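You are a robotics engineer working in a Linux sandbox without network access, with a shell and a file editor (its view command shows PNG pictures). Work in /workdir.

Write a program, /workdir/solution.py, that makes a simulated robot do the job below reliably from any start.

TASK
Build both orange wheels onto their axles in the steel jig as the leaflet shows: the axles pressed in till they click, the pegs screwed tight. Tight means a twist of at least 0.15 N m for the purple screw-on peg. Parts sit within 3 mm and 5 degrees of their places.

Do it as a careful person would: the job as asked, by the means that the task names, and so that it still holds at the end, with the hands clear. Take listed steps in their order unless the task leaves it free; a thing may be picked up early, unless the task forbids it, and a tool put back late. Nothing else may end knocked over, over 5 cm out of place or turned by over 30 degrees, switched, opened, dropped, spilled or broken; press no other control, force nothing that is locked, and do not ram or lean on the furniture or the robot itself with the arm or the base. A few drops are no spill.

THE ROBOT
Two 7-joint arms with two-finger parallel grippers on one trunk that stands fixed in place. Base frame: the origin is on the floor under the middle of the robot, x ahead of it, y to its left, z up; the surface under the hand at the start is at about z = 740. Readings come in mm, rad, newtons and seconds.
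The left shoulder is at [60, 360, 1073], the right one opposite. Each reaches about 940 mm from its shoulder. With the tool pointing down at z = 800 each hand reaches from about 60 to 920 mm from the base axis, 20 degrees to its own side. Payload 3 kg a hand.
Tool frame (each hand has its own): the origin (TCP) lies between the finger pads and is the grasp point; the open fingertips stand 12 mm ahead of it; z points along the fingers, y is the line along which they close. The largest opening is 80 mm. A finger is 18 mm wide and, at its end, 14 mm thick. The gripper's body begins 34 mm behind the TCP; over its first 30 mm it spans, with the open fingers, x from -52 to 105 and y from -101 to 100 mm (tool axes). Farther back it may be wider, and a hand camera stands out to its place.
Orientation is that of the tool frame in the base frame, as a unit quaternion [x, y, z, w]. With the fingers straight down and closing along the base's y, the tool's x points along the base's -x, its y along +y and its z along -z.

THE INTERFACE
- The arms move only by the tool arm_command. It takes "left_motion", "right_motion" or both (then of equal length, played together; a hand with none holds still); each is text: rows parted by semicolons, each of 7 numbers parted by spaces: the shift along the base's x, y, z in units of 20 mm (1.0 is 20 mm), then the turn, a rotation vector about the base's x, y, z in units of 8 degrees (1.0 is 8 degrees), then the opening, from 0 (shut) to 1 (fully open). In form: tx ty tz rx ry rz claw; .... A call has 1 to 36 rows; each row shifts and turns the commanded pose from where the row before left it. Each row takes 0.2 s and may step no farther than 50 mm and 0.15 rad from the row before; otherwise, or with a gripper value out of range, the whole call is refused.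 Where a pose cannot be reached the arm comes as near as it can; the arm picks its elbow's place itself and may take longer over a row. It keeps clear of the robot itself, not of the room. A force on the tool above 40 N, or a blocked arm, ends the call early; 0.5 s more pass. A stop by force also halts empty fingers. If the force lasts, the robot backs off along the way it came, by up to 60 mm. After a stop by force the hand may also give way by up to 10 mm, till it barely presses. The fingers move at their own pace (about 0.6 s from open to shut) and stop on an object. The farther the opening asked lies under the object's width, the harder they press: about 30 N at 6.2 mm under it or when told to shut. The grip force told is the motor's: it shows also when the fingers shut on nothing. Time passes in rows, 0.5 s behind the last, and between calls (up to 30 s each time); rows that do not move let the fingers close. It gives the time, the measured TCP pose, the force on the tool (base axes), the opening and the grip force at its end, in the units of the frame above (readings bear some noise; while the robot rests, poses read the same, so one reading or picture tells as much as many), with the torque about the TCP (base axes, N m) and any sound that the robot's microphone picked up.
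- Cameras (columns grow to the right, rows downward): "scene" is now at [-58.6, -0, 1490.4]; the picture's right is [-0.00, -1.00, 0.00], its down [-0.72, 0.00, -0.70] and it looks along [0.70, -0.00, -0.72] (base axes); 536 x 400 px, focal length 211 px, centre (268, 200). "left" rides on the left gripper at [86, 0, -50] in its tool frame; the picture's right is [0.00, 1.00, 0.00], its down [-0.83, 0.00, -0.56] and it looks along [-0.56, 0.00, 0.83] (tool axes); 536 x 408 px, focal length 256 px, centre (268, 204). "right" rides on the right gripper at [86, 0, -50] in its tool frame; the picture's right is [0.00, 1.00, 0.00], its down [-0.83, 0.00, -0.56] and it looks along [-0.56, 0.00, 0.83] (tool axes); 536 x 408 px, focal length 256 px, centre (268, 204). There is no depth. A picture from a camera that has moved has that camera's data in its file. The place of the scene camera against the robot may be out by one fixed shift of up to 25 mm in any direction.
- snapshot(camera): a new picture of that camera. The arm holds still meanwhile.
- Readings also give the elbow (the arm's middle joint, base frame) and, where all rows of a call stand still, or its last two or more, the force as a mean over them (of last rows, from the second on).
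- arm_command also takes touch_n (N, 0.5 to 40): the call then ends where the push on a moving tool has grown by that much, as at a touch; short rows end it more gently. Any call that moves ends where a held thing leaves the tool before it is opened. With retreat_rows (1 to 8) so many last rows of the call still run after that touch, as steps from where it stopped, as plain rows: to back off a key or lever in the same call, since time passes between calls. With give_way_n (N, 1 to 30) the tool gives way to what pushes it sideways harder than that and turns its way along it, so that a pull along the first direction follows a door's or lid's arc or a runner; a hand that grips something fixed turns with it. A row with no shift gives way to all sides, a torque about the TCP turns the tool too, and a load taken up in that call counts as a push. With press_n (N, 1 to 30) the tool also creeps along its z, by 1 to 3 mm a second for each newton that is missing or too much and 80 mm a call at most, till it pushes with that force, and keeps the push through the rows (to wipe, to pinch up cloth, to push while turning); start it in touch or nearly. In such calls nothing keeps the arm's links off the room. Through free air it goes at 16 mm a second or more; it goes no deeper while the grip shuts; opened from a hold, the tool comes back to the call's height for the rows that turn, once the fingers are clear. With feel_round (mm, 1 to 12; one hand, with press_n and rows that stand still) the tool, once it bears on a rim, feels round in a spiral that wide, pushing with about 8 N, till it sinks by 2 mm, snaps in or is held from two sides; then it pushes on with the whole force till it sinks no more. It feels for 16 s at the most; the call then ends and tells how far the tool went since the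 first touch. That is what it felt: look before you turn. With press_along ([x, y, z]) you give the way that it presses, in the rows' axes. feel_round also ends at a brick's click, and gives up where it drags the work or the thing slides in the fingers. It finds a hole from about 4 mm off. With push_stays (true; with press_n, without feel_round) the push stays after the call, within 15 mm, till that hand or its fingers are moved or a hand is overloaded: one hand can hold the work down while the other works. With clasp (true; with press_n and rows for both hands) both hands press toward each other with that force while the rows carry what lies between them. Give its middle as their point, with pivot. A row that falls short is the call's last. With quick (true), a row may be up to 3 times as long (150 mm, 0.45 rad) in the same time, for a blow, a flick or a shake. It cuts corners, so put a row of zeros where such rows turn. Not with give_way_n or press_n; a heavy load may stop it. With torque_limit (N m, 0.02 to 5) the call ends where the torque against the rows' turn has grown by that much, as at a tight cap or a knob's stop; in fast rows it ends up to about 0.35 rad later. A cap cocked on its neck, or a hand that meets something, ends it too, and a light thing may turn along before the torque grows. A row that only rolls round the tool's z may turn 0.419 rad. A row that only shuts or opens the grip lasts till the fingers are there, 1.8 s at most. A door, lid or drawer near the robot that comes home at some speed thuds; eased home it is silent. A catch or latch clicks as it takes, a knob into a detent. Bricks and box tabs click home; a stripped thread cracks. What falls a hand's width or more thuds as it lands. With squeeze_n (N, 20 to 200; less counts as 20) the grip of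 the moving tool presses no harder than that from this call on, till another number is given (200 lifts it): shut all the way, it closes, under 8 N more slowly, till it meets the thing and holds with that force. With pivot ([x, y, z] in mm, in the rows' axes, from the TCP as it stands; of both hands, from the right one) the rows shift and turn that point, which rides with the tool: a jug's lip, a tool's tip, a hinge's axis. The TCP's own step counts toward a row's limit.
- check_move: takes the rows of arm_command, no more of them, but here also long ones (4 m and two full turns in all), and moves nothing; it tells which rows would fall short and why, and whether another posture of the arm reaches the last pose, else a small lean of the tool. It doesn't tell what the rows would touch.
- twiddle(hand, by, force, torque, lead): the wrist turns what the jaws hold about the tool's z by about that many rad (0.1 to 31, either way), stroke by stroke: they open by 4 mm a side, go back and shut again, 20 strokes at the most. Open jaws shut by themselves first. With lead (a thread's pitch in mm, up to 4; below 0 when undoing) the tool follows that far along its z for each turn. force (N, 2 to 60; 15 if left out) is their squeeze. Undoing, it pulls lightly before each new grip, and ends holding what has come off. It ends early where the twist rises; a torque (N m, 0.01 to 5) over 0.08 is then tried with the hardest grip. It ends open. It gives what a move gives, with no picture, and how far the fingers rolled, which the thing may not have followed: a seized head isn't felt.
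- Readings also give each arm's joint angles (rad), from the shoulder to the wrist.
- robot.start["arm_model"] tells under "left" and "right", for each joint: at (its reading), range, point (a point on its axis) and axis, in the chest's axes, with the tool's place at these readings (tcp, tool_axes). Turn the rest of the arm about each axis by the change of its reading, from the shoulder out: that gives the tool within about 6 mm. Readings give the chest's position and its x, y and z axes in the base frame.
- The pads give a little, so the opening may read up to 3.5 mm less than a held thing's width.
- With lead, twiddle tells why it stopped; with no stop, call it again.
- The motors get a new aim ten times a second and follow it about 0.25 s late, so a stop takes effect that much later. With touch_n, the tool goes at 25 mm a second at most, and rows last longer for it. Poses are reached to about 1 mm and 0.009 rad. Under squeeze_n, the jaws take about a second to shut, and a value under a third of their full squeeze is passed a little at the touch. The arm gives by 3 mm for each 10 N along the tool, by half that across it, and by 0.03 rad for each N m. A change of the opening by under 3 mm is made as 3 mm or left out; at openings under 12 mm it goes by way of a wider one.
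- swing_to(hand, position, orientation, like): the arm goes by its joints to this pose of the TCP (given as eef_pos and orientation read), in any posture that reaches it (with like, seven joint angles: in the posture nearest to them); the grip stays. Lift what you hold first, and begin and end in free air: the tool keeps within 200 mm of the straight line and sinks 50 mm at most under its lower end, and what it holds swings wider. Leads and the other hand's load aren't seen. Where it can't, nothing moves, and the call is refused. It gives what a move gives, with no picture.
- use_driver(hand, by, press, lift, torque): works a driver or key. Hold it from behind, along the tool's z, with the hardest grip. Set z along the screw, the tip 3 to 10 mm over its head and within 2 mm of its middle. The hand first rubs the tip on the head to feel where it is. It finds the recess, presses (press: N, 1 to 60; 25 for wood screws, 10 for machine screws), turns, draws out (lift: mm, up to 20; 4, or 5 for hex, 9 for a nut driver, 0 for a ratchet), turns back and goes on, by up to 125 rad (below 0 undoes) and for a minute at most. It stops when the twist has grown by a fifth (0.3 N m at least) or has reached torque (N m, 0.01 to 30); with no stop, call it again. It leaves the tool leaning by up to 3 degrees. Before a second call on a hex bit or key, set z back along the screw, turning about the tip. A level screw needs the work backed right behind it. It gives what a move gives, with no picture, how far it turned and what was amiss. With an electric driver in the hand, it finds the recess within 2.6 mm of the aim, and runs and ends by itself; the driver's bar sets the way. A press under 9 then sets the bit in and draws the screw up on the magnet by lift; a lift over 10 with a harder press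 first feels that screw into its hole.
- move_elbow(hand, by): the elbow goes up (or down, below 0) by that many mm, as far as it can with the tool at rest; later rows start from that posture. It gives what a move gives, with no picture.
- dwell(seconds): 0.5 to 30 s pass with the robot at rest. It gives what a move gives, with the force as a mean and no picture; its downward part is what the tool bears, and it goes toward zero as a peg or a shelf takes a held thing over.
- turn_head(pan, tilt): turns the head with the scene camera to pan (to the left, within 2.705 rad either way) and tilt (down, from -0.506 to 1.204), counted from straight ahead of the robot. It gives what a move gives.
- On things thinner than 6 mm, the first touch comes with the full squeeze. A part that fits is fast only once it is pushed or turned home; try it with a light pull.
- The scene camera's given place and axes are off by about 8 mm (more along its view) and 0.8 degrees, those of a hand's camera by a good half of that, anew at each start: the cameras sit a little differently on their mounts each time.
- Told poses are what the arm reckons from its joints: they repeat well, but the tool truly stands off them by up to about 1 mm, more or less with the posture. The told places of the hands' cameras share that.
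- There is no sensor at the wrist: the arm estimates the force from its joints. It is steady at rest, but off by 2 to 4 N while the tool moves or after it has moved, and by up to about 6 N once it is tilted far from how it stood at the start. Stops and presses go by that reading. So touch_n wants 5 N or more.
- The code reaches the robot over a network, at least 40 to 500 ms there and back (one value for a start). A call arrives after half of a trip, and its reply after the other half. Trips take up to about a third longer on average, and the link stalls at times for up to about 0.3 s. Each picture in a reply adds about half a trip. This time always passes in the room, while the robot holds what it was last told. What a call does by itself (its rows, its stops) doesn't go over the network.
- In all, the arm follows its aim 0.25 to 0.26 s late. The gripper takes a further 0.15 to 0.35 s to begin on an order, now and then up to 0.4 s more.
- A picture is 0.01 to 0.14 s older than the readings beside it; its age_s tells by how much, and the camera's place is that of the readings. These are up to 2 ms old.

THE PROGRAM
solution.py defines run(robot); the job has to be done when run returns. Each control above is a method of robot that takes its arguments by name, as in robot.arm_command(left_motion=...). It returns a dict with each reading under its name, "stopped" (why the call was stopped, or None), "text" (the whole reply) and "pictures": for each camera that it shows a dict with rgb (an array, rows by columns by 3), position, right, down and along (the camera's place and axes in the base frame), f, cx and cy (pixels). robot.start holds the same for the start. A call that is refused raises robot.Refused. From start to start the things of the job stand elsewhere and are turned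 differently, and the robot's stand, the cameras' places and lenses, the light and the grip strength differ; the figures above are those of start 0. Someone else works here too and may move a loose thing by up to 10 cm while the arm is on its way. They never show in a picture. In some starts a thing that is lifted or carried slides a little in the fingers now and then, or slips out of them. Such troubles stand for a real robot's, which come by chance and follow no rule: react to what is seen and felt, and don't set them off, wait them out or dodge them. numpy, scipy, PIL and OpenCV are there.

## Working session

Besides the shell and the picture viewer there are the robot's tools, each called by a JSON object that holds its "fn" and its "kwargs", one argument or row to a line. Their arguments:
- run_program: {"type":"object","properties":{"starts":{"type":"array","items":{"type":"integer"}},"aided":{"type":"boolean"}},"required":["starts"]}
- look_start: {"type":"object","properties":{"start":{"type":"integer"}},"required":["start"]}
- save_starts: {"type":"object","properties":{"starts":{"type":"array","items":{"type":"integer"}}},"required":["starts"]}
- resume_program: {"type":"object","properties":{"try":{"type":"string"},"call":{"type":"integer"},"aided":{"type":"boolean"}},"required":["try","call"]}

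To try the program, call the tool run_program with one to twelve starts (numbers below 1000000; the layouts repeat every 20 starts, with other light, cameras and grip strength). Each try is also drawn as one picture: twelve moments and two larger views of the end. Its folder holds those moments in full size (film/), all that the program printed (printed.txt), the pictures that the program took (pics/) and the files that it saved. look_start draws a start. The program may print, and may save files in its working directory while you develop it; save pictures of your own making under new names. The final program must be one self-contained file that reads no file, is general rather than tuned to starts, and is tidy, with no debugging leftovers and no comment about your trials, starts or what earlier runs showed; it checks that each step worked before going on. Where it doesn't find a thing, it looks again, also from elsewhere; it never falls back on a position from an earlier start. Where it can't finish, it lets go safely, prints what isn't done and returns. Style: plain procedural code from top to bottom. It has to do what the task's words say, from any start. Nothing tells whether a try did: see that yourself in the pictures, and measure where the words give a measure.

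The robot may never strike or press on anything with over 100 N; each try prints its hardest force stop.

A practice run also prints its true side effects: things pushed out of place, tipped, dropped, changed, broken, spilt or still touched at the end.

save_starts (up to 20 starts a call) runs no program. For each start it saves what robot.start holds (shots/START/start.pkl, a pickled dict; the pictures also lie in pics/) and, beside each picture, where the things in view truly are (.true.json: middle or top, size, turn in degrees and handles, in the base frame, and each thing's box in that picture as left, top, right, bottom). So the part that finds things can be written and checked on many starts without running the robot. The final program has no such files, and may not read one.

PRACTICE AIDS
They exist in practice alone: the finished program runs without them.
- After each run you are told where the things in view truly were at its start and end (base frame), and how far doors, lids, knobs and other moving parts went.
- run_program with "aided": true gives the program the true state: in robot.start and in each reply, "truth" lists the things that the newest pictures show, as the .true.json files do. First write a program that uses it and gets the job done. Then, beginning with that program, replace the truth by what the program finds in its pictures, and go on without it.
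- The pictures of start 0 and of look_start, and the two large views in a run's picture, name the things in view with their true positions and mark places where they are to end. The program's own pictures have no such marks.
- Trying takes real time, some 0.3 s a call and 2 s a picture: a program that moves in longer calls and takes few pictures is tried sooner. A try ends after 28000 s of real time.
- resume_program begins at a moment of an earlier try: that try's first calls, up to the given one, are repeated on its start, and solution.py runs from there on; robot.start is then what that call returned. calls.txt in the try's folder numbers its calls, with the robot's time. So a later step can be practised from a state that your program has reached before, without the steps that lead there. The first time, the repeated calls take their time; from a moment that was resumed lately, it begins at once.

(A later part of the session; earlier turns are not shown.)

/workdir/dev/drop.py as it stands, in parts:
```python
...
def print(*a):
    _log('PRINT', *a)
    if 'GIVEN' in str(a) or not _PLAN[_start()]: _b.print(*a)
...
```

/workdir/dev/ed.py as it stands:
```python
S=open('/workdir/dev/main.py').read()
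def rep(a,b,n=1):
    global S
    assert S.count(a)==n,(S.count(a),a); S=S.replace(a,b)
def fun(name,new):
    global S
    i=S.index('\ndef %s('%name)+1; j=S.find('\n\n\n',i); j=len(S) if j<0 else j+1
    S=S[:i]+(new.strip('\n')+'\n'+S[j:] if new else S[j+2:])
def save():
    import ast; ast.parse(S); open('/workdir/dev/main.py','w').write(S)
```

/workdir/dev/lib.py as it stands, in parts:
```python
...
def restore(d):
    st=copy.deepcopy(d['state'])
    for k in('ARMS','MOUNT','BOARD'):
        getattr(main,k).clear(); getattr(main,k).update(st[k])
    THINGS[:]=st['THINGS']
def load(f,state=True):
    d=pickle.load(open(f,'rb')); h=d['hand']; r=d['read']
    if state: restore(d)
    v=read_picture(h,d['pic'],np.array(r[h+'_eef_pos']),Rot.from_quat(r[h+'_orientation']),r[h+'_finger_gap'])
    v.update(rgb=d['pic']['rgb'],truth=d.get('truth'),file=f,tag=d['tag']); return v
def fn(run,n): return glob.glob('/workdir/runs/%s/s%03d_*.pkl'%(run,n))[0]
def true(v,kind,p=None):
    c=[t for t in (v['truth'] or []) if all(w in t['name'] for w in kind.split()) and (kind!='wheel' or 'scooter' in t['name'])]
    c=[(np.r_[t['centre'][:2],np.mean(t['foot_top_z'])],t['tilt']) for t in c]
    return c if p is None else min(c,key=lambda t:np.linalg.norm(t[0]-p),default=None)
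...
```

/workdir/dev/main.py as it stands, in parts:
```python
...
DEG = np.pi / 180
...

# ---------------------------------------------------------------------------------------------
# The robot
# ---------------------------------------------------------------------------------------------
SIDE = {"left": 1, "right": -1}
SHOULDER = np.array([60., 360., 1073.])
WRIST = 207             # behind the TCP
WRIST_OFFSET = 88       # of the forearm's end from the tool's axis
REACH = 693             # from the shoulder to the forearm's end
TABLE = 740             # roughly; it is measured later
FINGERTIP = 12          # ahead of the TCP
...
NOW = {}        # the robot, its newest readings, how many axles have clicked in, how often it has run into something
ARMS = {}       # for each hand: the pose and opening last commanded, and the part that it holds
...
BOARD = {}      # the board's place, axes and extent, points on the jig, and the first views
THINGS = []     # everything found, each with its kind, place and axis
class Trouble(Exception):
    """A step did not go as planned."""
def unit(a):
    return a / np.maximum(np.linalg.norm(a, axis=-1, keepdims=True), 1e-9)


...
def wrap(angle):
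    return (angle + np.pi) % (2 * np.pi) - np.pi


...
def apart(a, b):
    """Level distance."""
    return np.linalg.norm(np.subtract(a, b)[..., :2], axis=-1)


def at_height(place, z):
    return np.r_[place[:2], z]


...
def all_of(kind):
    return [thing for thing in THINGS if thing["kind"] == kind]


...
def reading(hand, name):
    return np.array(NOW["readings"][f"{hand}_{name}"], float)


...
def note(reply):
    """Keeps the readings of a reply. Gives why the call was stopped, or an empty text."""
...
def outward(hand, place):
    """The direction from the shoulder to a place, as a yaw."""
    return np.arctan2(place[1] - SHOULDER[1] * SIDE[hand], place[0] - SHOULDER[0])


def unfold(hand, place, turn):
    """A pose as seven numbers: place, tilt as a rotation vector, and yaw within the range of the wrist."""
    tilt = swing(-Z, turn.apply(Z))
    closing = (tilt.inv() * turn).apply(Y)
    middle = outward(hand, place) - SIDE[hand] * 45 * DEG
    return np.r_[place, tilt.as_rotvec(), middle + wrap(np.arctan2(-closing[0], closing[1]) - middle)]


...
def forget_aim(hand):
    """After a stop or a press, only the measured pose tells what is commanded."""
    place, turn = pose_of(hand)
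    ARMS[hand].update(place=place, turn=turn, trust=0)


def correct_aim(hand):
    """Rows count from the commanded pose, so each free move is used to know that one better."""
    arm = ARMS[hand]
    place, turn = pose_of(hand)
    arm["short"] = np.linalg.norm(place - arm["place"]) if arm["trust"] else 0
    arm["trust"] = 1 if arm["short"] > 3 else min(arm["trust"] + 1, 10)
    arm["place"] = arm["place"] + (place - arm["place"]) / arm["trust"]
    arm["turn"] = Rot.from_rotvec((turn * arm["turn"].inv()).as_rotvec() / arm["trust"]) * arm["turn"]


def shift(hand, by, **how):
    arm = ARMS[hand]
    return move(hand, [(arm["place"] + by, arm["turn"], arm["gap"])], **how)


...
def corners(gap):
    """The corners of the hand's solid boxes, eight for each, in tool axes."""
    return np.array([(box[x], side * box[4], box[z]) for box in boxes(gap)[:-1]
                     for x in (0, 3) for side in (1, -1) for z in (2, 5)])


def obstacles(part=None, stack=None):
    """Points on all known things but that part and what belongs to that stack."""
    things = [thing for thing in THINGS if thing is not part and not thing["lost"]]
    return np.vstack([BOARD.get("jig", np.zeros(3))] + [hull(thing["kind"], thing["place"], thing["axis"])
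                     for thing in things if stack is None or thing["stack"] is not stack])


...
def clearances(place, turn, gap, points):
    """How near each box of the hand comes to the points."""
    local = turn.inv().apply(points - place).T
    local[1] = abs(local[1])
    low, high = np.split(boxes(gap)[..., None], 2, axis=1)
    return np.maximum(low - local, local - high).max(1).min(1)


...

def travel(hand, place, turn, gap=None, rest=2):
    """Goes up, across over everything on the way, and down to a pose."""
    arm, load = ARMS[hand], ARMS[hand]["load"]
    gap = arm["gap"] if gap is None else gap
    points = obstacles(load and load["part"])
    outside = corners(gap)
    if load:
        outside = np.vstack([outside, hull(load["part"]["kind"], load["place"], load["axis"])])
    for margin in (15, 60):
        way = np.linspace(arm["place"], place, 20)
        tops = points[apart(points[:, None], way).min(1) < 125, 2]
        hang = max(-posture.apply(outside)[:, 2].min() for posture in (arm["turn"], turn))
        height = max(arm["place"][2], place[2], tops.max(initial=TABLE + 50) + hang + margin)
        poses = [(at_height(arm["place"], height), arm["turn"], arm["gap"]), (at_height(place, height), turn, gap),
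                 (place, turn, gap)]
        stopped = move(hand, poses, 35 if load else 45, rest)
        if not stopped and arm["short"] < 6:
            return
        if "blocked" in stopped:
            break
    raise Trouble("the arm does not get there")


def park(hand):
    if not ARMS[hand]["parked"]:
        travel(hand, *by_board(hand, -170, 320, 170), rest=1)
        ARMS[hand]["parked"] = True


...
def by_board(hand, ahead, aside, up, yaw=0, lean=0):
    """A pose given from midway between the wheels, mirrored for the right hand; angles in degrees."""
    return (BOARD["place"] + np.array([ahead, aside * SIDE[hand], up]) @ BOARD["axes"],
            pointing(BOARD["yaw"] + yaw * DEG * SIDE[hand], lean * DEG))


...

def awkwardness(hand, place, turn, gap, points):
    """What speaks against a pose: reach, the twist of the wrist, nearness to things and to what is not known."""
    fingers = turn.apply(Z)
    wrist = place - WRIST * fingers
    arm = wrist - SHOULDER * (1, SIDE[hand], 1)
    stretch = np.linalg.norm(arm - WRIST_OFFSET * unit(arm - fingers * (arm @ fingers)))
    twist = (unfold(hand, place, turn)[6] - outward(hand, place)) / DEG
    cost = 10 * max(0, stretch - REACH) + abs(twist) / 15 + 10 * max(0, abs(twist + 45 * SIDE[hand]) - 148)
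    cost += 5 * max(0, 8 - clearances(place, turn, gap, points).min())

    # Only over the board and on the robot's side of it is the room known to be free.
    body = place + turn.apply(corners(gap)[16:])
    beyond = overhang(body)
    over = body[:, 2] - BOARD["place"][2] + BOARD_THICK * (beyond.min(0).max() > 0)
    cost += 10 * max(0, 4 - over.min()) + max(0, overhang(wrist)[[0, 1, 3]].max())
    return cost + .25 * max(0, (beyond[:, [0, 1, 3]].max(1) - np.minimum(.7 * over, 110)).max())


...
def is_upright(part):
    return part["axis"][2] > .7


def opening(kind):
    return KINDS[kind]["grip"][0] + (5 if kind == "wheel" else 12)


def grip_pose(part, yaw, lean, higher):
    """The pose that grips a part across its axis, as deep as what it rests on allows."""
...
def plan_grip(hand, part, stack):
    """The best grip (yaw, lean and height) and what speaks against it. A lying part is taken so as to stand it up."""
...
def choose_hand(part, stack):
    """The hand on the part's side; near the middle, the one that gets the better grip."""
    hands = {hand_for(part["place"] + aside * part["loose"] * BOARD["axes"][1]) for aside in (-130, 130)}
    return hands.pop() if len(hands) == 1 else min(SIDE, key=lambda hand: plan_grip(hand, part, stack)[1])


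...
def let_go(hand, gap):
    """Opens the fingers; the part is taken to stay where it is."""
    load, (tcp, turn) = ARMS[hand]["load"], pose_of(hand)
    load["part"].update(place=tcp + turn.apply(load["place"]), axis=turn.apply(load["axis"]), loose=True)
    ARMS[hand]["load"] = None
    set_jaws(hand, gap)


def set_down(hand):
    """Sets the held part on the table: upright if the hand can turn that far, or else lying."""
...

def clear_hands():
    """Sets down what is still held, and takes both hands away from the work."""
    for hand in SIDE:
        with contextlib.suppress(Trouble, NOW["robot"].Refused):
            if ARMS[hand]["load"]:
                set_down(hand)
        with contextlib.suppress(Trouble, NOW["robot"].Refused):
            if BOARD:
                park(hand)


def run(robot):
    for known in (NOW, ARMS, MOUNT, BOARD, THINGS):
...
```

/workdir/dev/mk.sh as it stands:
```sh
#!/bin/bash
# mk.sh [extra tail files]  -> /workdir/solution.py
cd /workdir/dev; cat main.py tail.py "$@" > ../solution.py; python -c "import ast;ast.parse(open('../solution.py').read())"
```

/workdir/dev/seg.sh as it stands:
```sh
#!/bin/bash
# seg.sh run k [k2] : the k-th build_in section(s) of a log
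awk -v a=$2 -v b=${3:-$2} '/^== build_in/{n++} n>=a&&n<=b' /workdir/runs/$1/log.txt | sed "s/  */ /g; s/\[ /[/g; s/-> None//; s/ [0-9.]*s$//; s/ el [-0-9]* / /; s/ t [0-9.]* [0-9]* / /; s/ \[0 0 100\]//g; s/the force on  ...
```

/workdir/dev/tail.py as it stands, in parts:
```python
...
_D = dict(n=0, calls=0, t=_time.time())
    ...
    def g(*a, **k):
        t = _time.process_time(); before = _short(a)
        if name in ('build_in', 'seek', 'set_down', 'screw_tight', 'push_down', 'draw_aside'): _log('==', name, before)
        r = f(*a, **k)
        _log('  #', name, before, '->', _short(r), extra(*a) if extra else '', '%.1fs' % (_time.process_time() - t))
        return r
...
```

```bash
cd /workdir/dev; W=200 ./seg.sh 018_start113 15 | head -36; python - <<'E'
import pickle,numpy as np
np.set_printoptions(precision=2,suppress=True,linewidth=200)
f=open('/workdir/runs/018_start113/joints.pkl','rb')
while True:
    try: n,d=pickle.load(f)
    except EOFError: break
    if 219<n<245: print(n,np.array(d['left_joint angles']),d['left_elbow'],d['left_eef_pos'])
m=pickle.load(open('/workdir/runs/018_start113/model.pkl','rb')); print(m['left'])
E
```

```text
== build_in (<silver [615.7 106.3]> peg 824.50)
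 # plan_grip (left <peg [466.5 400.3 769.5] [-99 10 -4]> <silver [615.7 106.3]>) -> ((0.10 0.42 0) 47.17)
222 l [454.9 400.7 898.6] e [0.4 -0.7 -0.3] F [-0.7, 0.3, 1.8] g 70.2 
223 l {touch_n: 10} [454.7 400.7 859.2] e [0.2 -0.7 0.3] F [-0.3, 0.7, 1.4] g 70.2 
225 l [455.4 401. 864.2] e [0.9 -0.4 0.3] F [0.0, 0.1, 1.1] g 47.4 
226 l {touch_n: 10} [455. 400.8 824.1] e [0.5 -0.6 0.2] F [-0.7, 0.7, 1.4] g 47.4 
 # locate ((v55 v56) <peg [466.5 400.3 769.5] [-99 10 -4]>) -> False <peg [468.3 406.3 756.6] [-100 8 -1]> 1.14 TRUE [469. 406. 756.5] tilt 90
 # plan_grip (left <peg [468.3 406.3 756.6] [-100 8 -1]> <silver [615.7 106.3]>) -> ((0.11 0.42 0) 49.50)
228 l [456.3 406.7 886.6] e [-0. -0.5 0.1] F [0.1, 0.8, 1.9] g 70.2 
229 l {touch_n: 10} [456.1 406.5 846.9] e [-0.2 -0.7 0.4] F [0.3, 0.3, 1.3] g 70.2 
231 l [456.8 406.4 851.5] e [0.5 -0.8 0. ] F [0.8, 0.9, 2.1] g 47.4 
232 l {touch_n: 10} [456.3 406.1 811.5] e [-0. -1.1 0. ] F [0.7, 0.4, 2.0] g 47.4 
 # locate ((v57 v58) <peg [468.3 406.3 756.6] [-100 8 -1]>) -> True <peg [468.4 406.2 756.2] [-100 8 0]> 1.16 TRUE [469. 406. 756.5] tilt 90
234 l {touch_n: 10} [456.3 406.2 793.9] e [-0.1 -1. 0.4] F [0.3, 0.2, 1.2] g 47.4 
 # is_still_there (v59 <peg [468.4 406.2 756.2] [-100 8 0]>) -> True
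236 l {touch_n: 6} [458.7 406.5 758.1] e [2.3 -0.7 2. ] F [0.0, 0.9, 2.1] g 47.4 
237 l [458.5 406.4 757.4] e [2.1 -0.8 1.3] F [0.0, 0.9, 2.2] g 34.2 
 # pick_up (left <peg [466.5 400.3 769.5] [-99 10 -4]> <silver [615.7 106.3]>)  [-8.6 0. 5. ] 67.2 deg
== set_down (left)
238 l [435.3 355.8 839.9] e [49.1 128.3 40.9] F [0.0, 0.1, 0.8] g 34.2 foot [464.9 345.4 830. ] 
239 l [433.5 354.3 884.9] e [47.3 126.8 85.9] F [-0.5, 0.3, -0.4] g 34.2 foot [462.7 343.4 874.5] 
PRINT The peg for the silver axle: the arm does not get there.
== set_down (left)
240 l [432.7 353.3 884.6] e [46.5 125.8 85.6] F [-0.5, 0.3, -0.1] g 34.2 foot [461.8 342.2 874.1] 
241 l [431.8 353.5 884.3] e [45.6 126. 85.3] F [-0.2, -0.2, -0.7] g 34.2 foot [460.7 342.2 873.5] 
PRINT The peg for the silver axle: the arm does not get there.
== set_down (left)
242 l [430.8 353.4 884.4] e [44.6 125.9 85.4] F [0.8, -0.3, -0.4] g 34.2 foot [459.6 341.8 873.6] 
243 l [429.5 352.3 884.8] e [43.3 124.8 85.8] F [0.6, 0.6, -0.1] g 34.2 foot [458.2 340.6 874. ] 
PRINT The peg for the silver axle: the arm does not get there.
== set_down (left)
244 l [428.6 352.8 884.3] e [42.4 125.3 85.3] F [0.5, 0.6, -0.9] g 34.2 foot [457.1 340.8 873.1] 
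245 l [427.4 352.9 885.1] e [41.2 125.4 86.1] F [0.5, 0.9, -0.3] g 34.2 foot [455.8 340.6 873.9] 
PRINT The peg for the silver axle: the arm does not get there.
== set_down (left)
246 l [426.1 352.1 884.6] e [39.9 124.6 85.6] F [0.5, 0.0, -1.1] g 34.2 foot [454.4 339.7 873.3] 
220 [ 0.59  0.61  0.02  1.68 -0.02  0.85  0.53] [265.0, 218.9, 1284.1] [616.4, -33.9, 887.7]
222 [ 0.58 -0.16 -0.75  2.97 -0.07 -0.12 -1.27] [97.8, 401.9, 1395.2] [454.9, 400.7, 898.6]
223 [ 1.85 -0.14 -2.    2.95  0.08 -0.28 -1.4 ] [153.8, 414.9, 1381.0] [454.7, 400.7, 859.2]
225 [ 1.68 -0.19 -1.72  2.93  0.46 -0.26 -0.65] [149.1, 423.0, 1381.1] [455.4, 401.0, 864.2]
226 [ 2.11 -0.38 -2.15  2.88  0.53 -0.43 -0.78] [200.0, 462.0, 1349.8] [455.0, 400.8, 824.1]
228 [ 0.89 -0.13 -1.06  2.96  0.02 -0.16 -1.33] [116.1, 404.9, 1392.1] [456.3, 406.7, 886.6]
229 [ 2.04 -0.21 -2.16  2.93  0.24 -0.32 -1.53] [171.1, 425.8, 1373.0] [456.1, 406.5, 846.9]
231 [ 1.89 -0.27 -1.91  2.89  0.64 -0.33 -0.81] [169.0, 439.8, 1369.8] [456.8, 406.4, 851.5]
232 [ 2.12 -0.48 -2.16  2.85  0.64 -0.5  -0.9 ] [216.0, 484.0, 1332.1] [456.3, 406.1, 811.5]
234 [ 2.16 -0.57 -2.23  2.82  0.62 -0.57 -0.93] [233.1, 500.0, 1312.0] [456.3, 406.2, 793.9]
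236 [ 2.68 -0.53 -2.85  2.81  0.03 -0.56 -0.36] [275.0, 441.9, 1304.9] [458.7, 406.5, 758.1]
237 [ 2.68 -0.54 -2.85  2.81  0.03 -0.57 -0.36] [275.9, 442.1, 1304.2] [458.5, 406.4, 757.4]
238 [ 2.86 -0.36 -2.44  2.6   1.73 -0.57 -1.92] [237.0, 356.8, 1346.9] [435.3, 355.8, 839.9]
239 [ 2.85 -0.22 -2.45  2.52  2.09 -0.57 -2.32] [201.1, 346.9, 1367.0] [433.5, 354.3, 884.9]
240 [ 2.86 -0.22 -2.45  2.53  2.07 -0.57 -2.31] [201.2, 345.9, 1367.1] [432.7, 353.3, 884.6]
241 [ 2.85 -0.22 -2.44  2.52  2.09 -0.58 -2.33] [201.1, 346.8, 1367.0] [431.8, 353.5, 884.3]
242 [ 2.85 -0.22 -2.44  2.53  2.08 -0.57 -2.34] [200.1, 346.8, 1368.1] [430.8, 353.4, 884.4]
243 [ 2.85 -0.22 -2.44  2.54  2.07 -0.58 -2.33] [199.0, 345.9, 1367.9] [429.5, 352.3, 884.8]
244 [ 2.84 -0.22 -2.43  2.53  2.09 -0.58 -2.35] [200.0, 346.8, 1367.9] [428.6, 352.8, 884.3]
{'at': [0.14678, -0.01902, 0.06964, 2.14693, 0.00244, 1.01264, 0.21834], 'range': [[-2.86234, 2.86234], [-1.72788, 1.72788], [-2.86234, 2.86234], [0.10472, 3.03687], [-2.86234, 2.86234], [-0.57596, 3.12414], [-3.64774, 2.07694]], 'point': [[60.0, 360.0, 0.0], [60.0, 360.0, 0.0], [54.0, 360.9, 315.9], [134.6, 343.2, 317.5], [495.6, 264.0, 184.5], [495.6, 264.0, 184.5], [581.6, 245.1, 77.6]], 'axis': [[0.0, 0.0, -1.0], [0.1463, 0.9892, 0.0], [0.0188, -0.0028, -0.9998], [0.2147, 0.9767, 0.0013], [-0.8291, 0.1816, 0.5287], [0.2135, 0.9769, -0.0007], [-0.0009, 0.0009, 1.0]], 'slides': [False, False, False, False, False, False, False], 'tcp': [581.7, 245.0, -22.4], 'tool_axes': [[-1.0, -0.0031, -0.0009], [-0.0031, 1.0, -0.0009], [0.0009, -0.0009, -1.0]]}
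```

```bash
cd /workdir/dev; W=170 ./seg.sh 018_start119 15 | head -42; python - <<'E'
for r in ('017_start119','018_start119'):
    L=[l.split() for l in open('/workdir/runs/%s/calls.txt'%r) if l[0].isdigit()]
    t=[float(l[1]) for l in L]; n=0; o=''
    for k in range(1,len(L)):
        if L[k][3]=='snapshot':
            n+=1
            if n>53: o+='[v%d] '%n
        elif n>53: o+='%s:%.1f '%(L[k][0],t[k]-t[k-1])
    print(o)
E
cat ../runs/017_start119/printed.txt; grep -v "arm_command$\|snapshot$" ../runs/017_start119/calls.txt
```

```text
== build_in (<silver [565. 6.4]> peg 824.27)
 # plan_grip (left <peg [628.7 354.7 756.8] [4 100 2]> <silver [565. 6.4]>) -> ((3.13 -0.56 0) 79.08)
218 l [630.2 366.6 887.1] e [1. -0.1 0.2] F [-1.6, -1.5, 0.6] g 69.7 
219 l {touch_n: 10} [630.1 366.4 847.1] e [0.9 -0.3 0.2] F [-0.3, 0.7, 1.3] g 69.7 
221 l [629.8 366.6 852.1] e [0.6 -0.1 0.2] F [-0.7, 0.1, 0.6] g 46.6 
222 l {touch_n: 10} [629.6 366.6 812.3] e [0.4 -0.1 0.4] F [-0.1, -1.5, 1.7] g 46.6 
 # locate ((v54 v55) <peg [628.7 354.7 756.8] [4 100 2]>) -> True <peg [628.3 354.5 757.5] [5 100 -3]> 1.15 TRUE [628. 355. 756.5] tilt 90
224 l {touch_n: 10} [630.1 366.4 795.8] e [1.2 -0.1 0.4] F [-1.4, -1.7, 2.7] g 46.6 
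 # is_still_there (v56 <peg [628.3 354.5 757.5] [5 100 -3]>) -> True
226 l {touch_n: 6} [629.9 366.4 757.6] e [1. -0.1 0.4] F [0.1, 0.5, 2.7] g 46.6 
227 l [629.9 366.4 757.2] e [1. -0.1 0. ] F [0.3, 0.6, 2.6] g 34.3 
 # pick_up (left <peg [628.7 354.7 756.8] [4 100 2]> <silver [565. 6.4]>)  [-10. -0. -6.6] 123.7 deg
== set_down (left)
228 l [382.3 -0.2 782.3] e [0.7 -0.4 0.1] F [-2.1, -0.8, 0.1] g 34.3 foot [355.5 -22.7 782.3] 
229 l {touch_n: 5} [382.6 0.2 758.3] e [0.9 0. 2. ] F [-2.0, -0.5, 1.8] g 34.3 foot [355.9 -22.4 758.2] TOUCH
230 l [382.6 0.2 758.3] e [0. 0. 0.] F [-1.9, -0.4, 1.6] g 59.5 
231 l [363.3 -15.6 795.4] e [-0.3 0.4 -0.3] F [-1.5, -0.3, 0.2] g 59.5 
 # set_down (left) 
 # plan_grip (left <peg [373.5 -7.5 756.5] [76 65 0]> <silver [565. 6.4]>) -> ((2.28 0.28 0) 43.11)
 # plan_grip (right <peg [373.5 -7.5 756.5] [76 65 0]> <silver [565. 6.4]>) -> ((2.41 0.28 0) 48.47)
 # plan_grip (left <peg [373.5 -7.5 756.5] [76 65 0]> <silver [565. 6.4]>) -> ((2.28 0.28 0) 43.11)
232 l [383.1 -1.1 886.9] e [0.5 -1.3 0.4] F [0.9, -0.4, -1.6] g 70.4 
233 l {touch_n: 10} [382.5 -0.5 846.3] e [-0.1 -0.7 -0.2] F [1.3, -0.8, 0.4] g 70.4 
235 l [383.2 -0.3 852. ] e [0.6 -0.5 0.5] F [1.6, 0.3, -0.7] g 47.3 
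236 l {touch_n: 10} [383.1 0.2 811.8] e [0.5 -0. 0.3] F [1.8, 0.1, -0.4] g 47.3 
 # locate ((v57 v58) <peg [373.5 -7.5 756.5] [76 65 0]>) -> True <peg [373.4 -7.9 756.8] [77 64 -1]> 1.27 TRUE [374. -7. 756.5] tilt 90
238 l {touch_n: 10} [383.2 -0.5 794.5] e [0.5 -0.3 0.4] F [1.8, 0.7, -0.7] g 47.3 
 # is_still_there (v59 <peg [373.4 -7.9 756.8] [77 64 -1]>) -> True
240 l {touch_n: 6} [382.8 -0.4 756.6] e [0.1 -0.2 -0.1] F [1.1, -1.0, -1.4] g 47.3 
241 l [382.8 -0.4 756.6] e [0.1 -0.2 -0.1] F [1.3, -1.1, -1.5] g 34.3 
 # pick_up (left <peg [373.5 -7.5 756.5] [76 65 0]> <silver [565. 6.4]>)  [-11.6 -0. 3.1] 74.4 deg
== set_down (left)
242 l [338.1 -6.3 801.9] e [-0.2 -0.3 0.3] F [-1.6, -1.3, 1.3] g 34.3 foot [335.9 -11.6 767.4] 
243 l {touch_n: 5} [338.4 -6.3 776.7] e [0.2 -0.2 1. ] F [-2.4, -0.6, 2.7] g 34.3 foot [336.2 -11.6 742.2] TOUCH
244 l [338.4 -6.3 776.7] e [0. 0. 0.] F [-2.3, -0.6, 2.2] g 59.2 
245 l [322.2 -44.3 795.9] e [-0.3 -0.4 0.2] F [-1.7, -1.5, 1.8] g 59.2 
 # set_down (left) 
 # plan_grip (left <peg [337.6 -8.2 762.3]> <silver [565. 6.4]>) -> ((-0.92 0.00 0) 0.00)
 # plan_grip (right <peg [337.6 -8.2 762.3]> <silver [565. 6.4]>) -> ((0.90 0.00 0) 0.00)
 # plan_grip (left <peg [337.6 -8.2 762.3]> <silver [565. 6.4]>) -> ((-0.92 0.00 0) 0.00)
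246 l [337.8 -8.1 901. ] e [0.2 0.1 -0.3] F [0.0, 0.0, 0.6] g 70.4 
247 l {touch_n: 10} [337.8 -8. 860.8] e [0.2 0.2 -0.5] F [-0.2, 0.2, -0.4] g 70.4 
[v54] 218:4.2 219:2.7 [v55] 221:3.2 222:2.8 [v56] 224:2.1 [v57] 226:2.5 227:1.8 228:5.1 229:3.7 230:1.4 231:1.5 232:5.1 233:2.8 [v58] 235:3.3 236:2.7 [v59] 238:2.1 [v60] 240:2.5 241:1.9 242:5.1 243:3.8 244:1.3 245:1.6 246:6.3 247:4.5 248:2.7 [v61] 250:3.3 251:2.7 [v62] 253:2.3 [v63] 255:2.3 256:1.8 257:3.3 [v64] 259:1.4 260:1.5 261:1.2 262:1.9 [v65] 264:3.4 265:2.7 [v66] 267:1.1 268:2.1 269:68.0 270:64.8 271:26.9 272:1.3 273:1.9 [v67] 275:6.5 276:2.4 277:2.7 [v68] 279:3.2 280:2.8 [v69] 282:2.2 [v70] 284:2.3 285:1.9 286:3.9 [v71] 288:1.4 289:1.5 290:1.4 291:1.9 [v72] 293:4.2 [v73] 295:1.3 296:2.1 297:69.0 298:66.1 299:37.4 300:1.3 301:1.9 [v74] 303:2.8 
[v54] 221:3.3 222:2.7 [v55] 224:2.1 [v56] 226:2.5 227:1.8 228:5.0 229:3.6 230:1.3 231:1.6 232:5.1 233:2.7 [v57] 235:3.3 236:2.8 [v58] 238:2.1 [v59] 240:2.5 241:1.9 242:5.1 243:3.9 244:1.3 245:1.5 246:4.1 247:2.7 [v60] 249:3.3 250:2.7 [v61] 252:2.3 [v62] 254:2.3 255:1.8 256:3.6 [v63] 258:1.3 259:1.6 260:1.3 261:2.0 [v64] 263:2.3 [v65] 265:1.2 266:2.0 267:67.6 268:64.8 269:26.4 270:1.4 271:1.9 [v66] 273:6.3 274:2.5 275:2.7 [v67] 277:3.3 278:2.8 [v68] 280:2.3 [v69] 282:2.3 283:1.8 284:4.0 [v70] 286:1.4 287:1.6 288:1.3 289:1.9 [v71] 291:4.1 [v72] 293:1.3 294:2.2 295:69.2 296:66.2 297:37.8 298:1.1 299:1.9 [v73] 301:2.8 
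Both wheels are built, the axles have clicked in and the pegs are tight.
269 572.9 s twiddle
270 637.7 s twiddle
271 664.6 s twiddle
297 780.1 s twiddle
298 846.2 s twiddle
299 883.6 s twiddle
```

```bash
cd /workdir/dev; cat t10.py; cat t5.py; cat > e4.py <<'E'
from ed import *
rep('''REACH = 693             # from the shoulder to the forearm's end
''','''UPPER_ARM, FOREARM = 327, 393
FOREARM_CRANK = 12 * DEG
FOLDED, REACH = 260, 693        # least and most from the shoulder to the forearm's end
''')
rep('''def awkwardness(hand, place, turn, gap, points):
    """What speaks against a pose: reach, the twist of the wrist, nearness to things and to what is not known."""
    fingers = turn.apply(Z)
    wrist = place - WRIST * fingers
    arm = wrist - SHOULDER * (1, SIDE[hand], 1)
    stretch = np.linalg.norm(arm - WRIST_OFFSET * unit(arm - fingers * (arm @ fingers)))
    twist = (unfold(hand, place, turn)[6] - outward(hand, place)) / DEG
    cost = 10 * max(0, stretch - REACH) + abs(twist) / 15 + 10 * max(0, abs(twist + 45 * SIDE[hand]) - 148)
    cost += 5 * max(0, 8 - clearances(place, turn, gap, points).min())
''','''def strain(hand, place, turn):
    """How hard a pose is on the arm: by its reach, and by the bend and the twist of the wrist."""
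    fingers = turn.apply(Z)
    arm = place - WRIST * fingers - SHOULDER * (1, SIDE[hand], 1)
    arm -= WRIST_OFFSET * unit(arm - fingers * (arm @ fingers))
    stretch = np.linalg.norm(arm)
    spread = np.arccos(min(1, (FOREARM ** 2 + stretch ** 2 - UPPER_ARM ** 2) / (2 * FOREARM * stretch)))
    pitch = np.arcsin(arm[2] / stretch) - spread - FOREARM_CRANK
    bend = fingers @ (unit(arm * (1, 1, 0)) * np.sin(pitch) - Z * np.cos(pitch)) / DEG
    twist = (unfold(hand, place, turn)[6] - outward(hand, place)) / DEG
    return (10 * max(0, stretch - REACH) + 2 * max(0, FOLDED - stretch) + 3 * max(0, 8 - bend)
            + abs(twist) / 15 + 10 * max(0, abs(twist + 45 * SIDE[hand]) - 148))


def awkwardness(hand, place, turn, gap, points):
    """What speaks against a pose: the strain on the arm, and nearness to things and to what is not known."""
    cost = strain(hand, place, turn) + 5 * max(0, 8 - clearances(place, turn, gap, points).min())
''')
rep('''    body = place + turn.apply(corners(gap)[16:])
''','''    body, wrist = place + turn.apply(corners(gap)[16:]), place - WRIST * turn.apply(Z)
''')
rep('''    arm["short"] = np.linalg.norm(place - arm["place"]) if arm["trust"] else 0
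''','''    askew = (turn * arm["turn"].inv()).as_rotvec()
    arm["short"] = max(np.linalg.norm(place - arm["place"]), 80 * np.linalg.norm(askew)) if arm["trust"] else 0
''')
rep('''Rot.from_rotvec((turn * arm["turn"].inv()).as_rotvec() / arm["trust"])''','''Rot.from_rotvec(askew / arm["trust"])''')
rep('''def travel(hand, place, turn, gap=None, rest=2):
''','''def unwind(hand):
    """If a joint has come to its limit, lifts the hand and swings the arm back to the posture that it began in."""
    robot = NOW["robot"]
    room = abs(np.array(robot.start["arm_model"][hand]["range"]).T - reading(hand, "joint angles"))
    if room[:, :6].min() < .06:
        shift(hand, Z * max(0, TABLE + 260 - ARMS[hand]["place"][2]))
        with contextlib.suppress(robot.Refused):
            note(robot.swing_to(hand=hand, position=robot.start[f"{hand}_eef_pos"],
                                orientation=robot.start[f"{hand}_orientation"], like=robot.start[f"{hand}_joint angles"]))
            forget_aim(hand)


def travel(hand, place, turn, gap=None, rest=2):
''')
rep('''    for margin in (15, 60):
''','''    for margin in (15, 60):
        unwind(hand)
''')
save()
E
python e4.py
```

```text
# Monte Carlo: peg grips with the stacks built
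from lib import *
import json
from multiprocessing import Pool
d=pickle.load(open(sorted(glob.glob('/workdir/runs/014_start62/s073*'))[0],'rb'))
def setup(shift):
    restore(d)
    for t in THINGS:
        t['place']=t['place']+shift
    for s in {id(t['stack']):t['stack'] for t in THINGS if t['stack']}.values(): s['place']=s['place']+shift
    BOARD['place']=BOARD['place']+shift; BOARD['jig']=BOARD['jig']+shift
    return [t['stack'] for t in all_of('silver socket')+all_of('black socket')]
def layout(k):
    T=sum([json.load(open(f)) if isinstance(json.load(open(f)),list) else json.load(open(f))['things'] for f in glob.glob('/workdir/shots/%d/pics/*.true.json'%k)],[])
    W=[t for t in T if 'scooter' in t['name']]; w=(np.max([t['centre'] for t in W],0)+np.min([t['centre'] for t in W],0))/2
    P={tuple(t['centre']):t for t in T if 'peg' in t['name']}
    st=setup((w-[746,36,0])*(1,1,0)); o='%d'%k
    P=sorted(P.values(),key=lambda t:-t['centre'][1]); pegs=all_of('peg')
    for t,p in zip(P,pegs):
        a=t['turn']*DEG if 'turn' in t else [v for n,v in t.items() if 'yaw' in n or 'turn' in n][0]*DEG
        p.update(place=np.array(t['centre'],float),axis=Z if t['tilt']<5 else np.array([-np.sin(a),np.cos(a),0]),loose=True,hindered=[])
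    for s,p in zip(st,pegs[:len(P)]):
        h=choose_hand(p,s); g,c=plan_grip(h,p,s); pl,tu=grip_pose(p,*g)
        o+=' | %s %s yaw %.0f lean %.0f cost %.0f clear %.1f'%(h,p['place']-s['place'],wrap(g[0]-outward(h,pl))/DEG,g[1]/DEG,c,clearances(pl,tu,47,round_about(p,25))[:-1].min())
        p.update(place=at_height(s['place'],848),axis=Z,stack=s)
    return o
for o in Pool(2).imap(layout,range(20)): print(o)
import main,pickle,glob,time,sys
from main import *
from geo2 import board
cv2.setNumThreads(1)
np.set_printoptions(precision=1,suppress=True,linewidth=220)
def load(f):
    d=pickle.load(open(f,'rb')); h=d['hand']; r=d['read']
    v=read_picture(h,d['pic'],np.array(r[h+'_eef_pos']),Rot.from_quat(r[h+'_orientation']),r[h+'_finger_gap'])
    v.update(rgb=d['pic']['rgb'],truth=d.get('truth'),file=f,tag=d['tag']); return v
def one(run):
    for k in(NOW,ARMS,MOUNT,BOARD,THINGS): k.clear()
    F=sorted(glob.glob(run+'/s*.pkl')); Q=[F[i] for i in(0,1,0,3,4,5,6,1,7,8,9,10)]
    main.travel=lambda *a,**k:None; main.make_room=lambda h:None; main.look=lambda h:load(Q.pop(0))
    t=time.time(); find_board(); take_stock(); t=time.time()-t
    T=sum([v['truth'] for v in BOARD['views']],[]); o=[]
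    for th in THINGS:
        c=[u for u in T if all(w in u['name'] for w in th['kind'].split())]
        if 'socket' in th['kind']: c=[dict(centre=board(run)+[-50,70 if 'silver' in th['kind'] else -70,773],tilt=0)]
        if c:
            u=min(c,key=lambda u:np.linalg.norm(u['centre']-th['place'])); e=th['place']-u['centre']
            if th['kind']=='peg' or abs(e).max()>1.5: o.append(f"{th['kind']} {e} {th['axis']} {u['tilt']}")
    st=[plan_stack("silver", "gold spacer"), plan_stack("black", "red spacer")]; g=[]; t2=time.time()
    for th in THINGS:
        if 'grip' in KINDS[th['kind']]:
            h=hand_for(th['place']); s=st[0 if th['kind'][:4] in('silv','gold') else 1 if th['kind'][:3] in('bla','red') else h=='right']
            y,l,hi=plan_grip(h,th,s); y=wrap(y-outward(h,th['place']))
            if abs(y)+abs(l)+hi>.01: g.append(f"{th['kind'][:4]}{h[0]}({y/DEG:.0f},{l/DEG:.0f},{hi})")
    return f"{run[-2:]} {t:.0f}s {time.time()-t2:.0f}s {BOARD['place']} {o}\n    {' '.join(g)}"
if __name__=='__main__':
    from multiprocessing import Pool
    for o in Pool(2).imap(one,sorted(glob.glob('../runs/008*'+(sys.argv+[''])[1]))): print(o)
```

```bash
cd /workdir/dev; export OMP_NUM_THREADS=1 OPENBLAS_NUM_THREADS=1; cat > e5.py <<'E'
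from ed import *
rep('''80 * np.linalg.norm(askew)) if arm["trust"] else 0
''','''80 * np.linalg.norm(askew)) - (0 if arm["trust"] else 12)
''')
rep('''            note(robot.swing_to(hand=hand, position=robot.start[f"{hand}_eef_pos"],
                                orientation=robot.start[f"{hand}_orientation"], like=robot.start[f"{hand}_joint angles"]))
''','''            place, turn, joints = (robot.start[f"{hand}_{name}"] for name in ("eef_pos", "orientation", "joint angles"))
            note(robot.swing_to(hand=hand, position=place, orientation=turn, like=joints))
''')
fun('clear_hands','''
def clear_hands():
    """Sets down what is still held, and takes both hands away from the work."""
    for hand in SIDE:
        for get_rid in (set_down, lower_here):
            with contextlib.suppress(Trouble, NOW["robot"].Refused):
                if ARMS[hand]["load"]:
                    get_rid(hand)
        with contextlib.suppress(Trouble, NOW["robot"].Refused):
            if BOARD:
                park(hand)
''')
rep('''

# ---------------------------------------------------------------------------------------------
# Building
''','''

def lower_here(hand):
    """Lowers the held part onto what is under it, and lets go."""
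    drop = ARMS[hand]["place"][2] - BOARD["place"][2]
    shift(hand, -Z * drop, step=3, touch_n=6)
    let_go(hand, opening(ARMS[hand]["load"]["part"]["kind"]))
    shift(hand, Z * 80, step=15)


# ---------------------------------------------------------------------------------------------
# Building
''')
save()
E
python e5.py
cat > t23.py <<'E'
from lib import *
import json
from multiprocessing import Pool
d=pickle.load(open(fn('018_start113',55),'rb'))
def setup(shift):
    restore(d)
    for t in THINGS: t['place']=t['place']+shift
    for s in {id(t['stack']):t['stack'] for t in THINGS if t['stack']}.values(): s['place']=s['place']+shift
    BOARD['place']=BOARD['place']+shift; BOARD['jig']=BOARD['jig']+shift
    return [t['stack'] for t in all_of('silver socket')+all_of('black socket')]
def bp(hand):
    pts=obstacles(ARMS[hand]['load']['part'])
    P=[by_board(hand,BOARD['low'][0]+a,b,-12)[0] for a,b in itertools.product(*PLACES)]
    return [p for p in P if apart(pts,p).min()>80]
PLACES=((-90,-125),(60,130,200,270))
main.bare_places=bp
LAST={}
def trav(h,p,t,*a,**k): LAST.update(p=p-Z*25,t=t)
main.travel=trav; main.shift=lambda *a,**k:None; main.set_jaws=lambda *a:None; main.pose_of=lambda h:(LAST['p'],LAST['t'])
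def sim(p,s):
    o=''
    for k in range(5):
        h=choose_hand(p,s); g,c=plan_grip(h,p,s); pl,tu=grip_pose(p,*g)
        o+='\n   %s %s yaw %.0f lean %.0f cost %.0f strain %.0f'%(h,p['place'],wrap(g[0]-outward(h,pl))/DEG,g[1]/DEG,c,strain(h,pl,tu))
        if is_upright(p): break
        ARMS[h]['load']=dict(part=p,place=tu.inv().apply(p['place']-pl)*(1,0,1),axis=unit(tu.inv().apply(p['axis'])*(1,0,1))); ax=ARMS[h]['load']['axis']
        set_down(h); o+=' -> down %s fingers %s askew %.0f strain %.0f'%(LAST['p'],(LAST['t'].apply(Z)*100).round(),np.arccos(LAST['t'].apply(ax)[2])/DEG,strain(h,LAST['p'],LAST['t']))
    return o
def layout(k):
    T=sum([json.load(open(f)) if isinstance(json.load(open(f)),list) else json.load(open(f))['things'] for f in glob.glob('/workdir/shots/%d/pics/*.true.json'%k)],[])
    W=[t for t in T if 'scooter' in t['name']]; w=(np.max([t['centre'] for t in W],0)+np.min([t['centre'] for t in W],0))/2
    P={tuple(t['centre']):t for t in T if 'peg' in t['name']}
    st=setup((w-[746,36,0])*(1,1,0)); o='%d'%k
    P=sorted(P.values(),key=lambda t:-t['centre'][1]); pegs=sorted(all_of('peg'),key=lambda t:-t['place'][1])
    for t,p in zip(P,pegs):
        a=t['turn']*DEG if 'turn' in t else [v for n,v in t.items() if 'yaw' in n or 'turn' in n][0]*DEG
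        p.update(place=np.array(t['centre'],float),axis=Z if t['tilt']<5 else -np.array([-np.sin(a),np.cos(a),0]),loose=True,hindered=[])
    for s,p in zip(st,pegs[:len(P)]):
        if not is_upright(p): o+=sim(p,s)
        p.update(place=at_height(s['place'],848),axis=Z,stack=s)
    return o
if __name__=='__main__':
    for o in Pool(2).imap(layout,(5,6,12,13,15,17,19)): print(o)
E
python t23.py
```

```text
5
   left [842. 505. 757.] yaw 179 lean -32 cost 187 strain 113 -> down [527.5 148.9 757.4] fingers [ 23.  48. -85.] askew 90 strain 6
   left [522.3 138.1 756.7] yaw -1 lean 16 cost 43 strain 6 -> down [487.2 139.7 776.8] fingers [ -4.  90. -43.] askew 9 strain 4
   left [487.3 137.8 762.5] yaw 0 lean 0 cost 0 strain 0
6
   right [ 642. -338.  757.] yaw -1 lean 16 cost 50 strain 6 -> down [339.1  16.  776.8] fingers [ 36. -83. -43.] askew 9 strain 4
   left [338.3  17.8 762.5] yaw 0 lean 0 cost 0 strain 0
12
   left [574. 364. 757.] yaw 0 lean -32 cost 53 strain 0 -> down [485.  293.4 778.4] fingers [ -9. -59. -81.] askew 22 strain 6
   left [485.6 297.8 762.5] yaw 0 lean 0 cost 0 strain 0
13
   left [469. 406. 757.] yaw -0 lean -8 cost 63 strain 1 -> down [388.3  93.5 778.5] fingers [ 16.  92. -35.] askew 29 strain 4
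   right [387.3  87.8 762.5] yaw 0 lean 0 cost 0 strain 0
15
   right [424.  -7. 757.] yaw 1 lean -8 cost 61 strain 3 -> down [347.8 -60.3 756.7] fingers [-10.   9. -99.] askew 90 strain 6
   right [338.9 -52.2 756.7] yaw 17 lean 16 cost 43 strain 6 -> down [339.1  16.  776.8] fingers [ 36. -83. -43.] askew 9 strain 4
   left [338.3  17.8 762.5] yaw 0 lean 0 cost 0 strain 0
17
   left [615. 363. 757.] yaw 16 lean 12 cost 57 strain 6 -> down [438.   -9.6 777.5] fingers [ 23.  88. -42.] askew 13 strain 4
   left [437.3 -12.2 762.5] yaw 0 lean 0 cost 0 strain 0
19
   left [628. 355. 757.] yaw 179 lean -32 cost 80 strain 6 -> down [381.5  -4.2 757.4] fingers [ 41.  34. -85.] askew 90 strain 6
   left [372.3 -11.9 756.7] yaw -1 lean 16 cost 43 strain 6 -> down [373.  -10.1 776.8] fingers [ 31.  85. -43.] askew 9 strain 4
   left [372.3 -11.9 762.5] yaw 0 lean 0 cost 0 strain 0
```

```bash
cd /workdir/dev; cat > hook1.py <<'E'


# ---- test of unwind and lower_here ----
def strain(hand, place, turn):
    fingers = turn.apply(Z)
    arm = place - WRIST * fingers - SHOULDER * (1, SIDE[hand], 1)
    arm -= WRIST_OFFSET * unit(arm - fingers * (arm @ fingers))
    twist = (unfold(hand, place, turn)[6] - outward(hand, place)) / DEG
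    return (10 * max(0, np.linalg.norm(arm) - REACH) + abs(twist) / 15 + 10 * max(0, abs(twist + 45 * SIDE[hand]) - 148))
_put, _sd = put_on, set_down
def put_on(hand, stack, seat):
    if ARMS[hand]['load']['part']['kind'] == 'peg' and 'black' in stack['name']:
        _D['fail'] = True; NOW['knocks'] = 9; shift(hand, Z * 60); raise Trouble('test')
    _put(hand, stack, seat)
def set_down(hand):
    if _D.get('fail'): raise Trouble('test')
    _sd(hand)
def screw_tight(*a): pass
E
./mk.sh hook1.py
```

```text
(no output)
```

{"fn": "run_program", "kwargs": {
  "starts": [113],
  "aided": true
}}

```text
start 113: the program ran to its end; ended at 579 s after 315 calls; force stops 0; side effects: none; picture: runs/019_start113/film.png
truly, at the start (base frame, mm): short gold spacer middle [646.0, 231.0, 764.0], turned -90.0 degrees; blue wheel bearing middle [571.0, 231.0, 763.0], turned -90.0 degrees; short gold spacer middle [646.0, -159.0, 764.0], turned -90.0 degrees; blue wheel bearing middle [571.0, 301.0, 763.0], turned -90.0 degrees; silver core tube middle [571.0, 371.0, 765.0], turned -90.0 degrees; orange scooter wheel middle [746.0, 316.0, 774.0], turned -90.0 degrees; long red spacer middle [646.0, 301.0, 767.0], turned -90.0 degrees; blue wheel bearing middle [571.0, -159.0, 763.0], turned -90.0 degrees; long red spacer middle [646.0, -229.0, 767.0], turned -90.0 degrees; blue wheel bearing middle [571.0, -229.0, 763.0], turned -90.0 degrees; silver core tube middle [571.0, -299.0, 765.0], turned -90.0 degrees; orange scooter wheel middle [746.0, -244.0, 774.0], turned -90.0 degrees; silver short axle middle [751.0, -124.0, 782.0], turned -90.0 degrees; purple screw-on peg middle [469.0, 406.0, 757.0], turned -95.0 degrees; black long axle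 middle [751.0, 196.0, 788.0], turned -90.0 degrees; purple screw-on peg middle [646.0, -299.0, 775.0], turned -90.0 degrees
truly, at the end (base frame, mm): orange scooter wheel middle [615.0, 107.0, 804.0], turned -90.0 degrees; long red spacer middle [616.0, -34.0, 829.0], turned -90.0 degrees; long red spacer middle [616.0, -34.0, 790.0], turned -92.0 degrees; orange scooter wheel middle [616.0, -34.0, 810.0], turned -92.0 degrees; purple screw-on peg middle [615.0, 106.0, 855.0], turned 26.0 degrees; black long axle middle [616.0, -34.0, 811.0], turned -89.0 degrees; purple screw-on peg middle [646.0, -299.0, 775.0], turned -90.0 degrees; teal t-shirt middle [776.0, -488.0, 775.0], its own corners (two of the hem, then the upper outer ends) [[781.0, -407.0, 742.0], [799.0, -483.0, 741.0], [678.0, -504.0, 741.0], [849.0, -427.0, 743.0]], the middle of its top edge [724.0, -580.0, 742.0], 17% lying open; steel wheel jig middle [616.0, 36.0, 767.0], turned -90.0 degrees; wheel board middle [666.0, 36.0, 754.0], turned -90.0 degrees
The core tube for the silver axle: it slipped out of the fingers.
The peg for the black axle: test.
Stopped: the arms keep running into something.
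Not done on the silver axle: nothing.
Not done on the black axle: peg.
```

```bash
cd /workdir/dev; W=150 ./seg.sh 019_start113 15 | sed -n '19,36p'; W=150 ./seg.sh 019_start113 16 | tail -6; cat > jt.py <<'E'
import pickle,numpy as np,sys,glob
np.set_printoptions(precision=2,suppress=True,linewidth=200)
for r in sorted(sum([glob.glob('/workdir/runs/%s*'%a) for a in sys.argv[1:]],[])):
    try: f=open(r+'/joints.pkl','rb')
    except OSError: continue
    Q=[];E=[]
    while True:
        try: n,d=pickle.load(f)
        except EOFError: break
        Q+=[d['left_joint angles'],d['right_joint angles']]; E.append(d['left_elbow'][1])
    Q=np.array(Q); print(r[-12:],'max|q1,3,5|',abs(Q[:,[0,2,4]]).max(0),'q4',Q[:,3].max(),'q6',Q[:,5].min(),Q[:,5].max(),'q7',Q[:,6].min(),Q[:,6].max(),'elbow',max(E))
E
python jt.py 016 018 019
```

```text
 # plan_grip (left <peg [385. 298.3 762.4]> <silver [615.2 106.5]>) -> ((-0.19 0.00 0) 0.00)
249 l [384.5 298.1 901.5] e [-0.5 -0.2 0.1] F [-1.0, 1.2, -0.2] g 70.4 
250 l {touch_n: 10} [385.1 297.8 861.3] e [0.1 -0.5 -0.1] F [-1.6, -0.6, 0.2] g 70.4 
252 l [385.2 297.9 866. ] e [0.2 -0.4 -0.4] F [-0.4, 1.5, -0.1] g 47.4 
253 l {touch_n: 10} [384.6 298.1 826.4] e [-0.4 -0.2 -0. ] F [0.2, 0.6, 0.4] g 47.4 
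 # locate ((v64 v65) <peg [385. 298.3 762.4]>) -> False <peg [378.9 290.7 762.8] [3 -2 -100]> 1.09 TRUE [379. 291. 763.] tilt 180
 # plan_grip (left <peg [378.9 290.7 762.8] [3 -2 -100]> <silver [615.2 106.5]>) -> ((-0.21 0.42 0) 78.01)
255 l [378.4 290. 901.6] e [-0.2 -0.8 -0.2] F [1.5, 0.0, 0.6] g 70.4 
256 l {touch_n: 10} [378.1 290.2 861.5] e [-0.5 -0.6 -0.3] F [-0.4, 0.0, 2.6] g 70.4 
258 l [378.1 289.9 866.6] e [-0.5 -0.9 -0.2] F [-0.1, 0.5, 1.1] g 47.4 
259 l {touch_n: 10} [378.1 290.6 826.8] e [-0.5 -0.2 0. ] F [-0.3, 0.1, 1.3] g 47.4 
 # locate ((v66 v67) <peg [378.9 290.7 762.8] [3 -2 -100]>) -> True <peg [378.7 290.6 762.7] [2 -1 -100]> 1.14 TRUE [379. 291. 763.] tilt 180
261 l {touch_n: 10} [378.4 290.8 806.6] e [-0.1 0.1 0.5] F [-0.9, 0.0, 2.6] g 47.4 
 # is_still_there (v68 <peg [378.7 290.6 762.7] [2 -1 -100]>) -> True
263 l {touch_n: 6} [377.6 289.9 771.5] e [-0.9 -0.8 -0.2] F [0.1, -0.9, 1.4] g 47.4 
264 l [377.9 290.5 771.8] e [-0.6 -0.2 0.1] F [-0.2, -0.8, 1.7] g 34.1 
 # pick_up (left <peg [385. 298.3 762.4]> <silver [615.2 106.5]>)  [3.2 0. 8.6] 155.9 deg
== set_down (left)
PRINT Not done on the silver axle: nothing.
PRINT Not done on the black axle: peg.
312 r {touch_n: 6} [646.5 -298.4 782.6] e [0.6 -0.1 31.2] F [2.6, -2.2, 0.0] g 34.4 foot [645.8 -298.4 751.4] TOUCH
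313 r [646.6 -298.4 782.6] e [0.1 0. 0. ] F [2.8, -2.1, -0.1] g 47.4 
314 r [646.1 -298.8 862. ] e [-0.4 -0.4 -0.6] F [2.7, -2.0, -2.2] g 47.4 
315 r [583.6 -290.3 921.2] e [0.2 0.3 -0.2] F [4.6, -1.4, -1.0] g 47.4 
016_start100 max|q1,3,5| [1.01 0.88 0.68] q4 2.538 q6 0.236 1.127 q7 -3.574 2.075 elbow 389.0
016_start101 max|q1,3,5| [0.91 0.82 0.69] q4 2.461 q6 0.33 1.136 q7 -3.43 2.079 elbow 383.0
016_start102 max|q1,3,5| [0.91 0.82 0.68] q4 2.517 q6 0.283 1.138 q7 -3.423 2.073 elbow 383.9
016_start103 max|q1,3,5| [0.92 0.83 0.68] q4 2.368 q6 0.321 1.136 q7 -3.424 2.079 elbow 386.0
016_start104 max|q1,3,5| [0.97 0.88 0.72] q4 2.524 q6 0.236 1.121 q7 -3.409 2.07 elbow 370.1
016_start105 max|q1,3,5| [0.81 0.7  0.99] q4 2.459 q6 0.284 1.606 q7 -3.323 1.845 elbow 384.1
016_start106 max|q1,3,5| [1.07 0.87 1.14] q4 2.557 q6 0.234 1.707 q7 -3.615 2.068 elbow 400.0
016_start107 max|q1,3,5| [0.7  0.78 0.67] q4 2.224 q6 0.316 1.168 q7 -3.452 2.007 elbow 378.1
016_start108 max|q1,3,5| [0.73 0.77 0.67] q4 2.402 q6 0.335 1.168 q7 -3.463 2.007 elbow 399.1
016_start109 max|q1,3,5| [0.61 0.68 0.64] q4 2.246 q6 0.517 1.21 q7 -3.344 1.995 elbow 367.0
016_start110 max|q1,3,5| [1.23 0.87 0.73] q4 2.56 q6 0.136 1.127 q7 -3.407 2.075 elbow 348.2
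016_start111 max|q1,3,5| [1.26 0.87 0.74] q4 2.546 q6 0.241 1.126 q7 -3.395 2.079 elbow 351.1
018_start113 max|q1,3,5| [2.86 2.85 2.43] q4 2.969 q6 -0.581 1.176 q7 -2.896 0.829 elbow 500.0
018_start118 max|q1,3,5| [1.29 0.88 1.25] q4 2.564 q6 0.04 1.126 q7 -3.405 2.075 elbow 352.9
018_start119 max|q1,3,5| [1.26 0.86 1.11] q4 2.562 q6 0.129 1.621 q7 -3.414 2.077 elbow 351.1
018_start120 max|q1,3,5| [1.   0.88 0.68] q4 2.531 q6 0.237 1.124 q7 -3.588 2.073 elbow 387.0
019_start113 max|q1,3,5| [2.57 2.32 2.51] q4 3.016 q6 0.141 1.375 q7 -2.519 1.332 elbow 458.0
```

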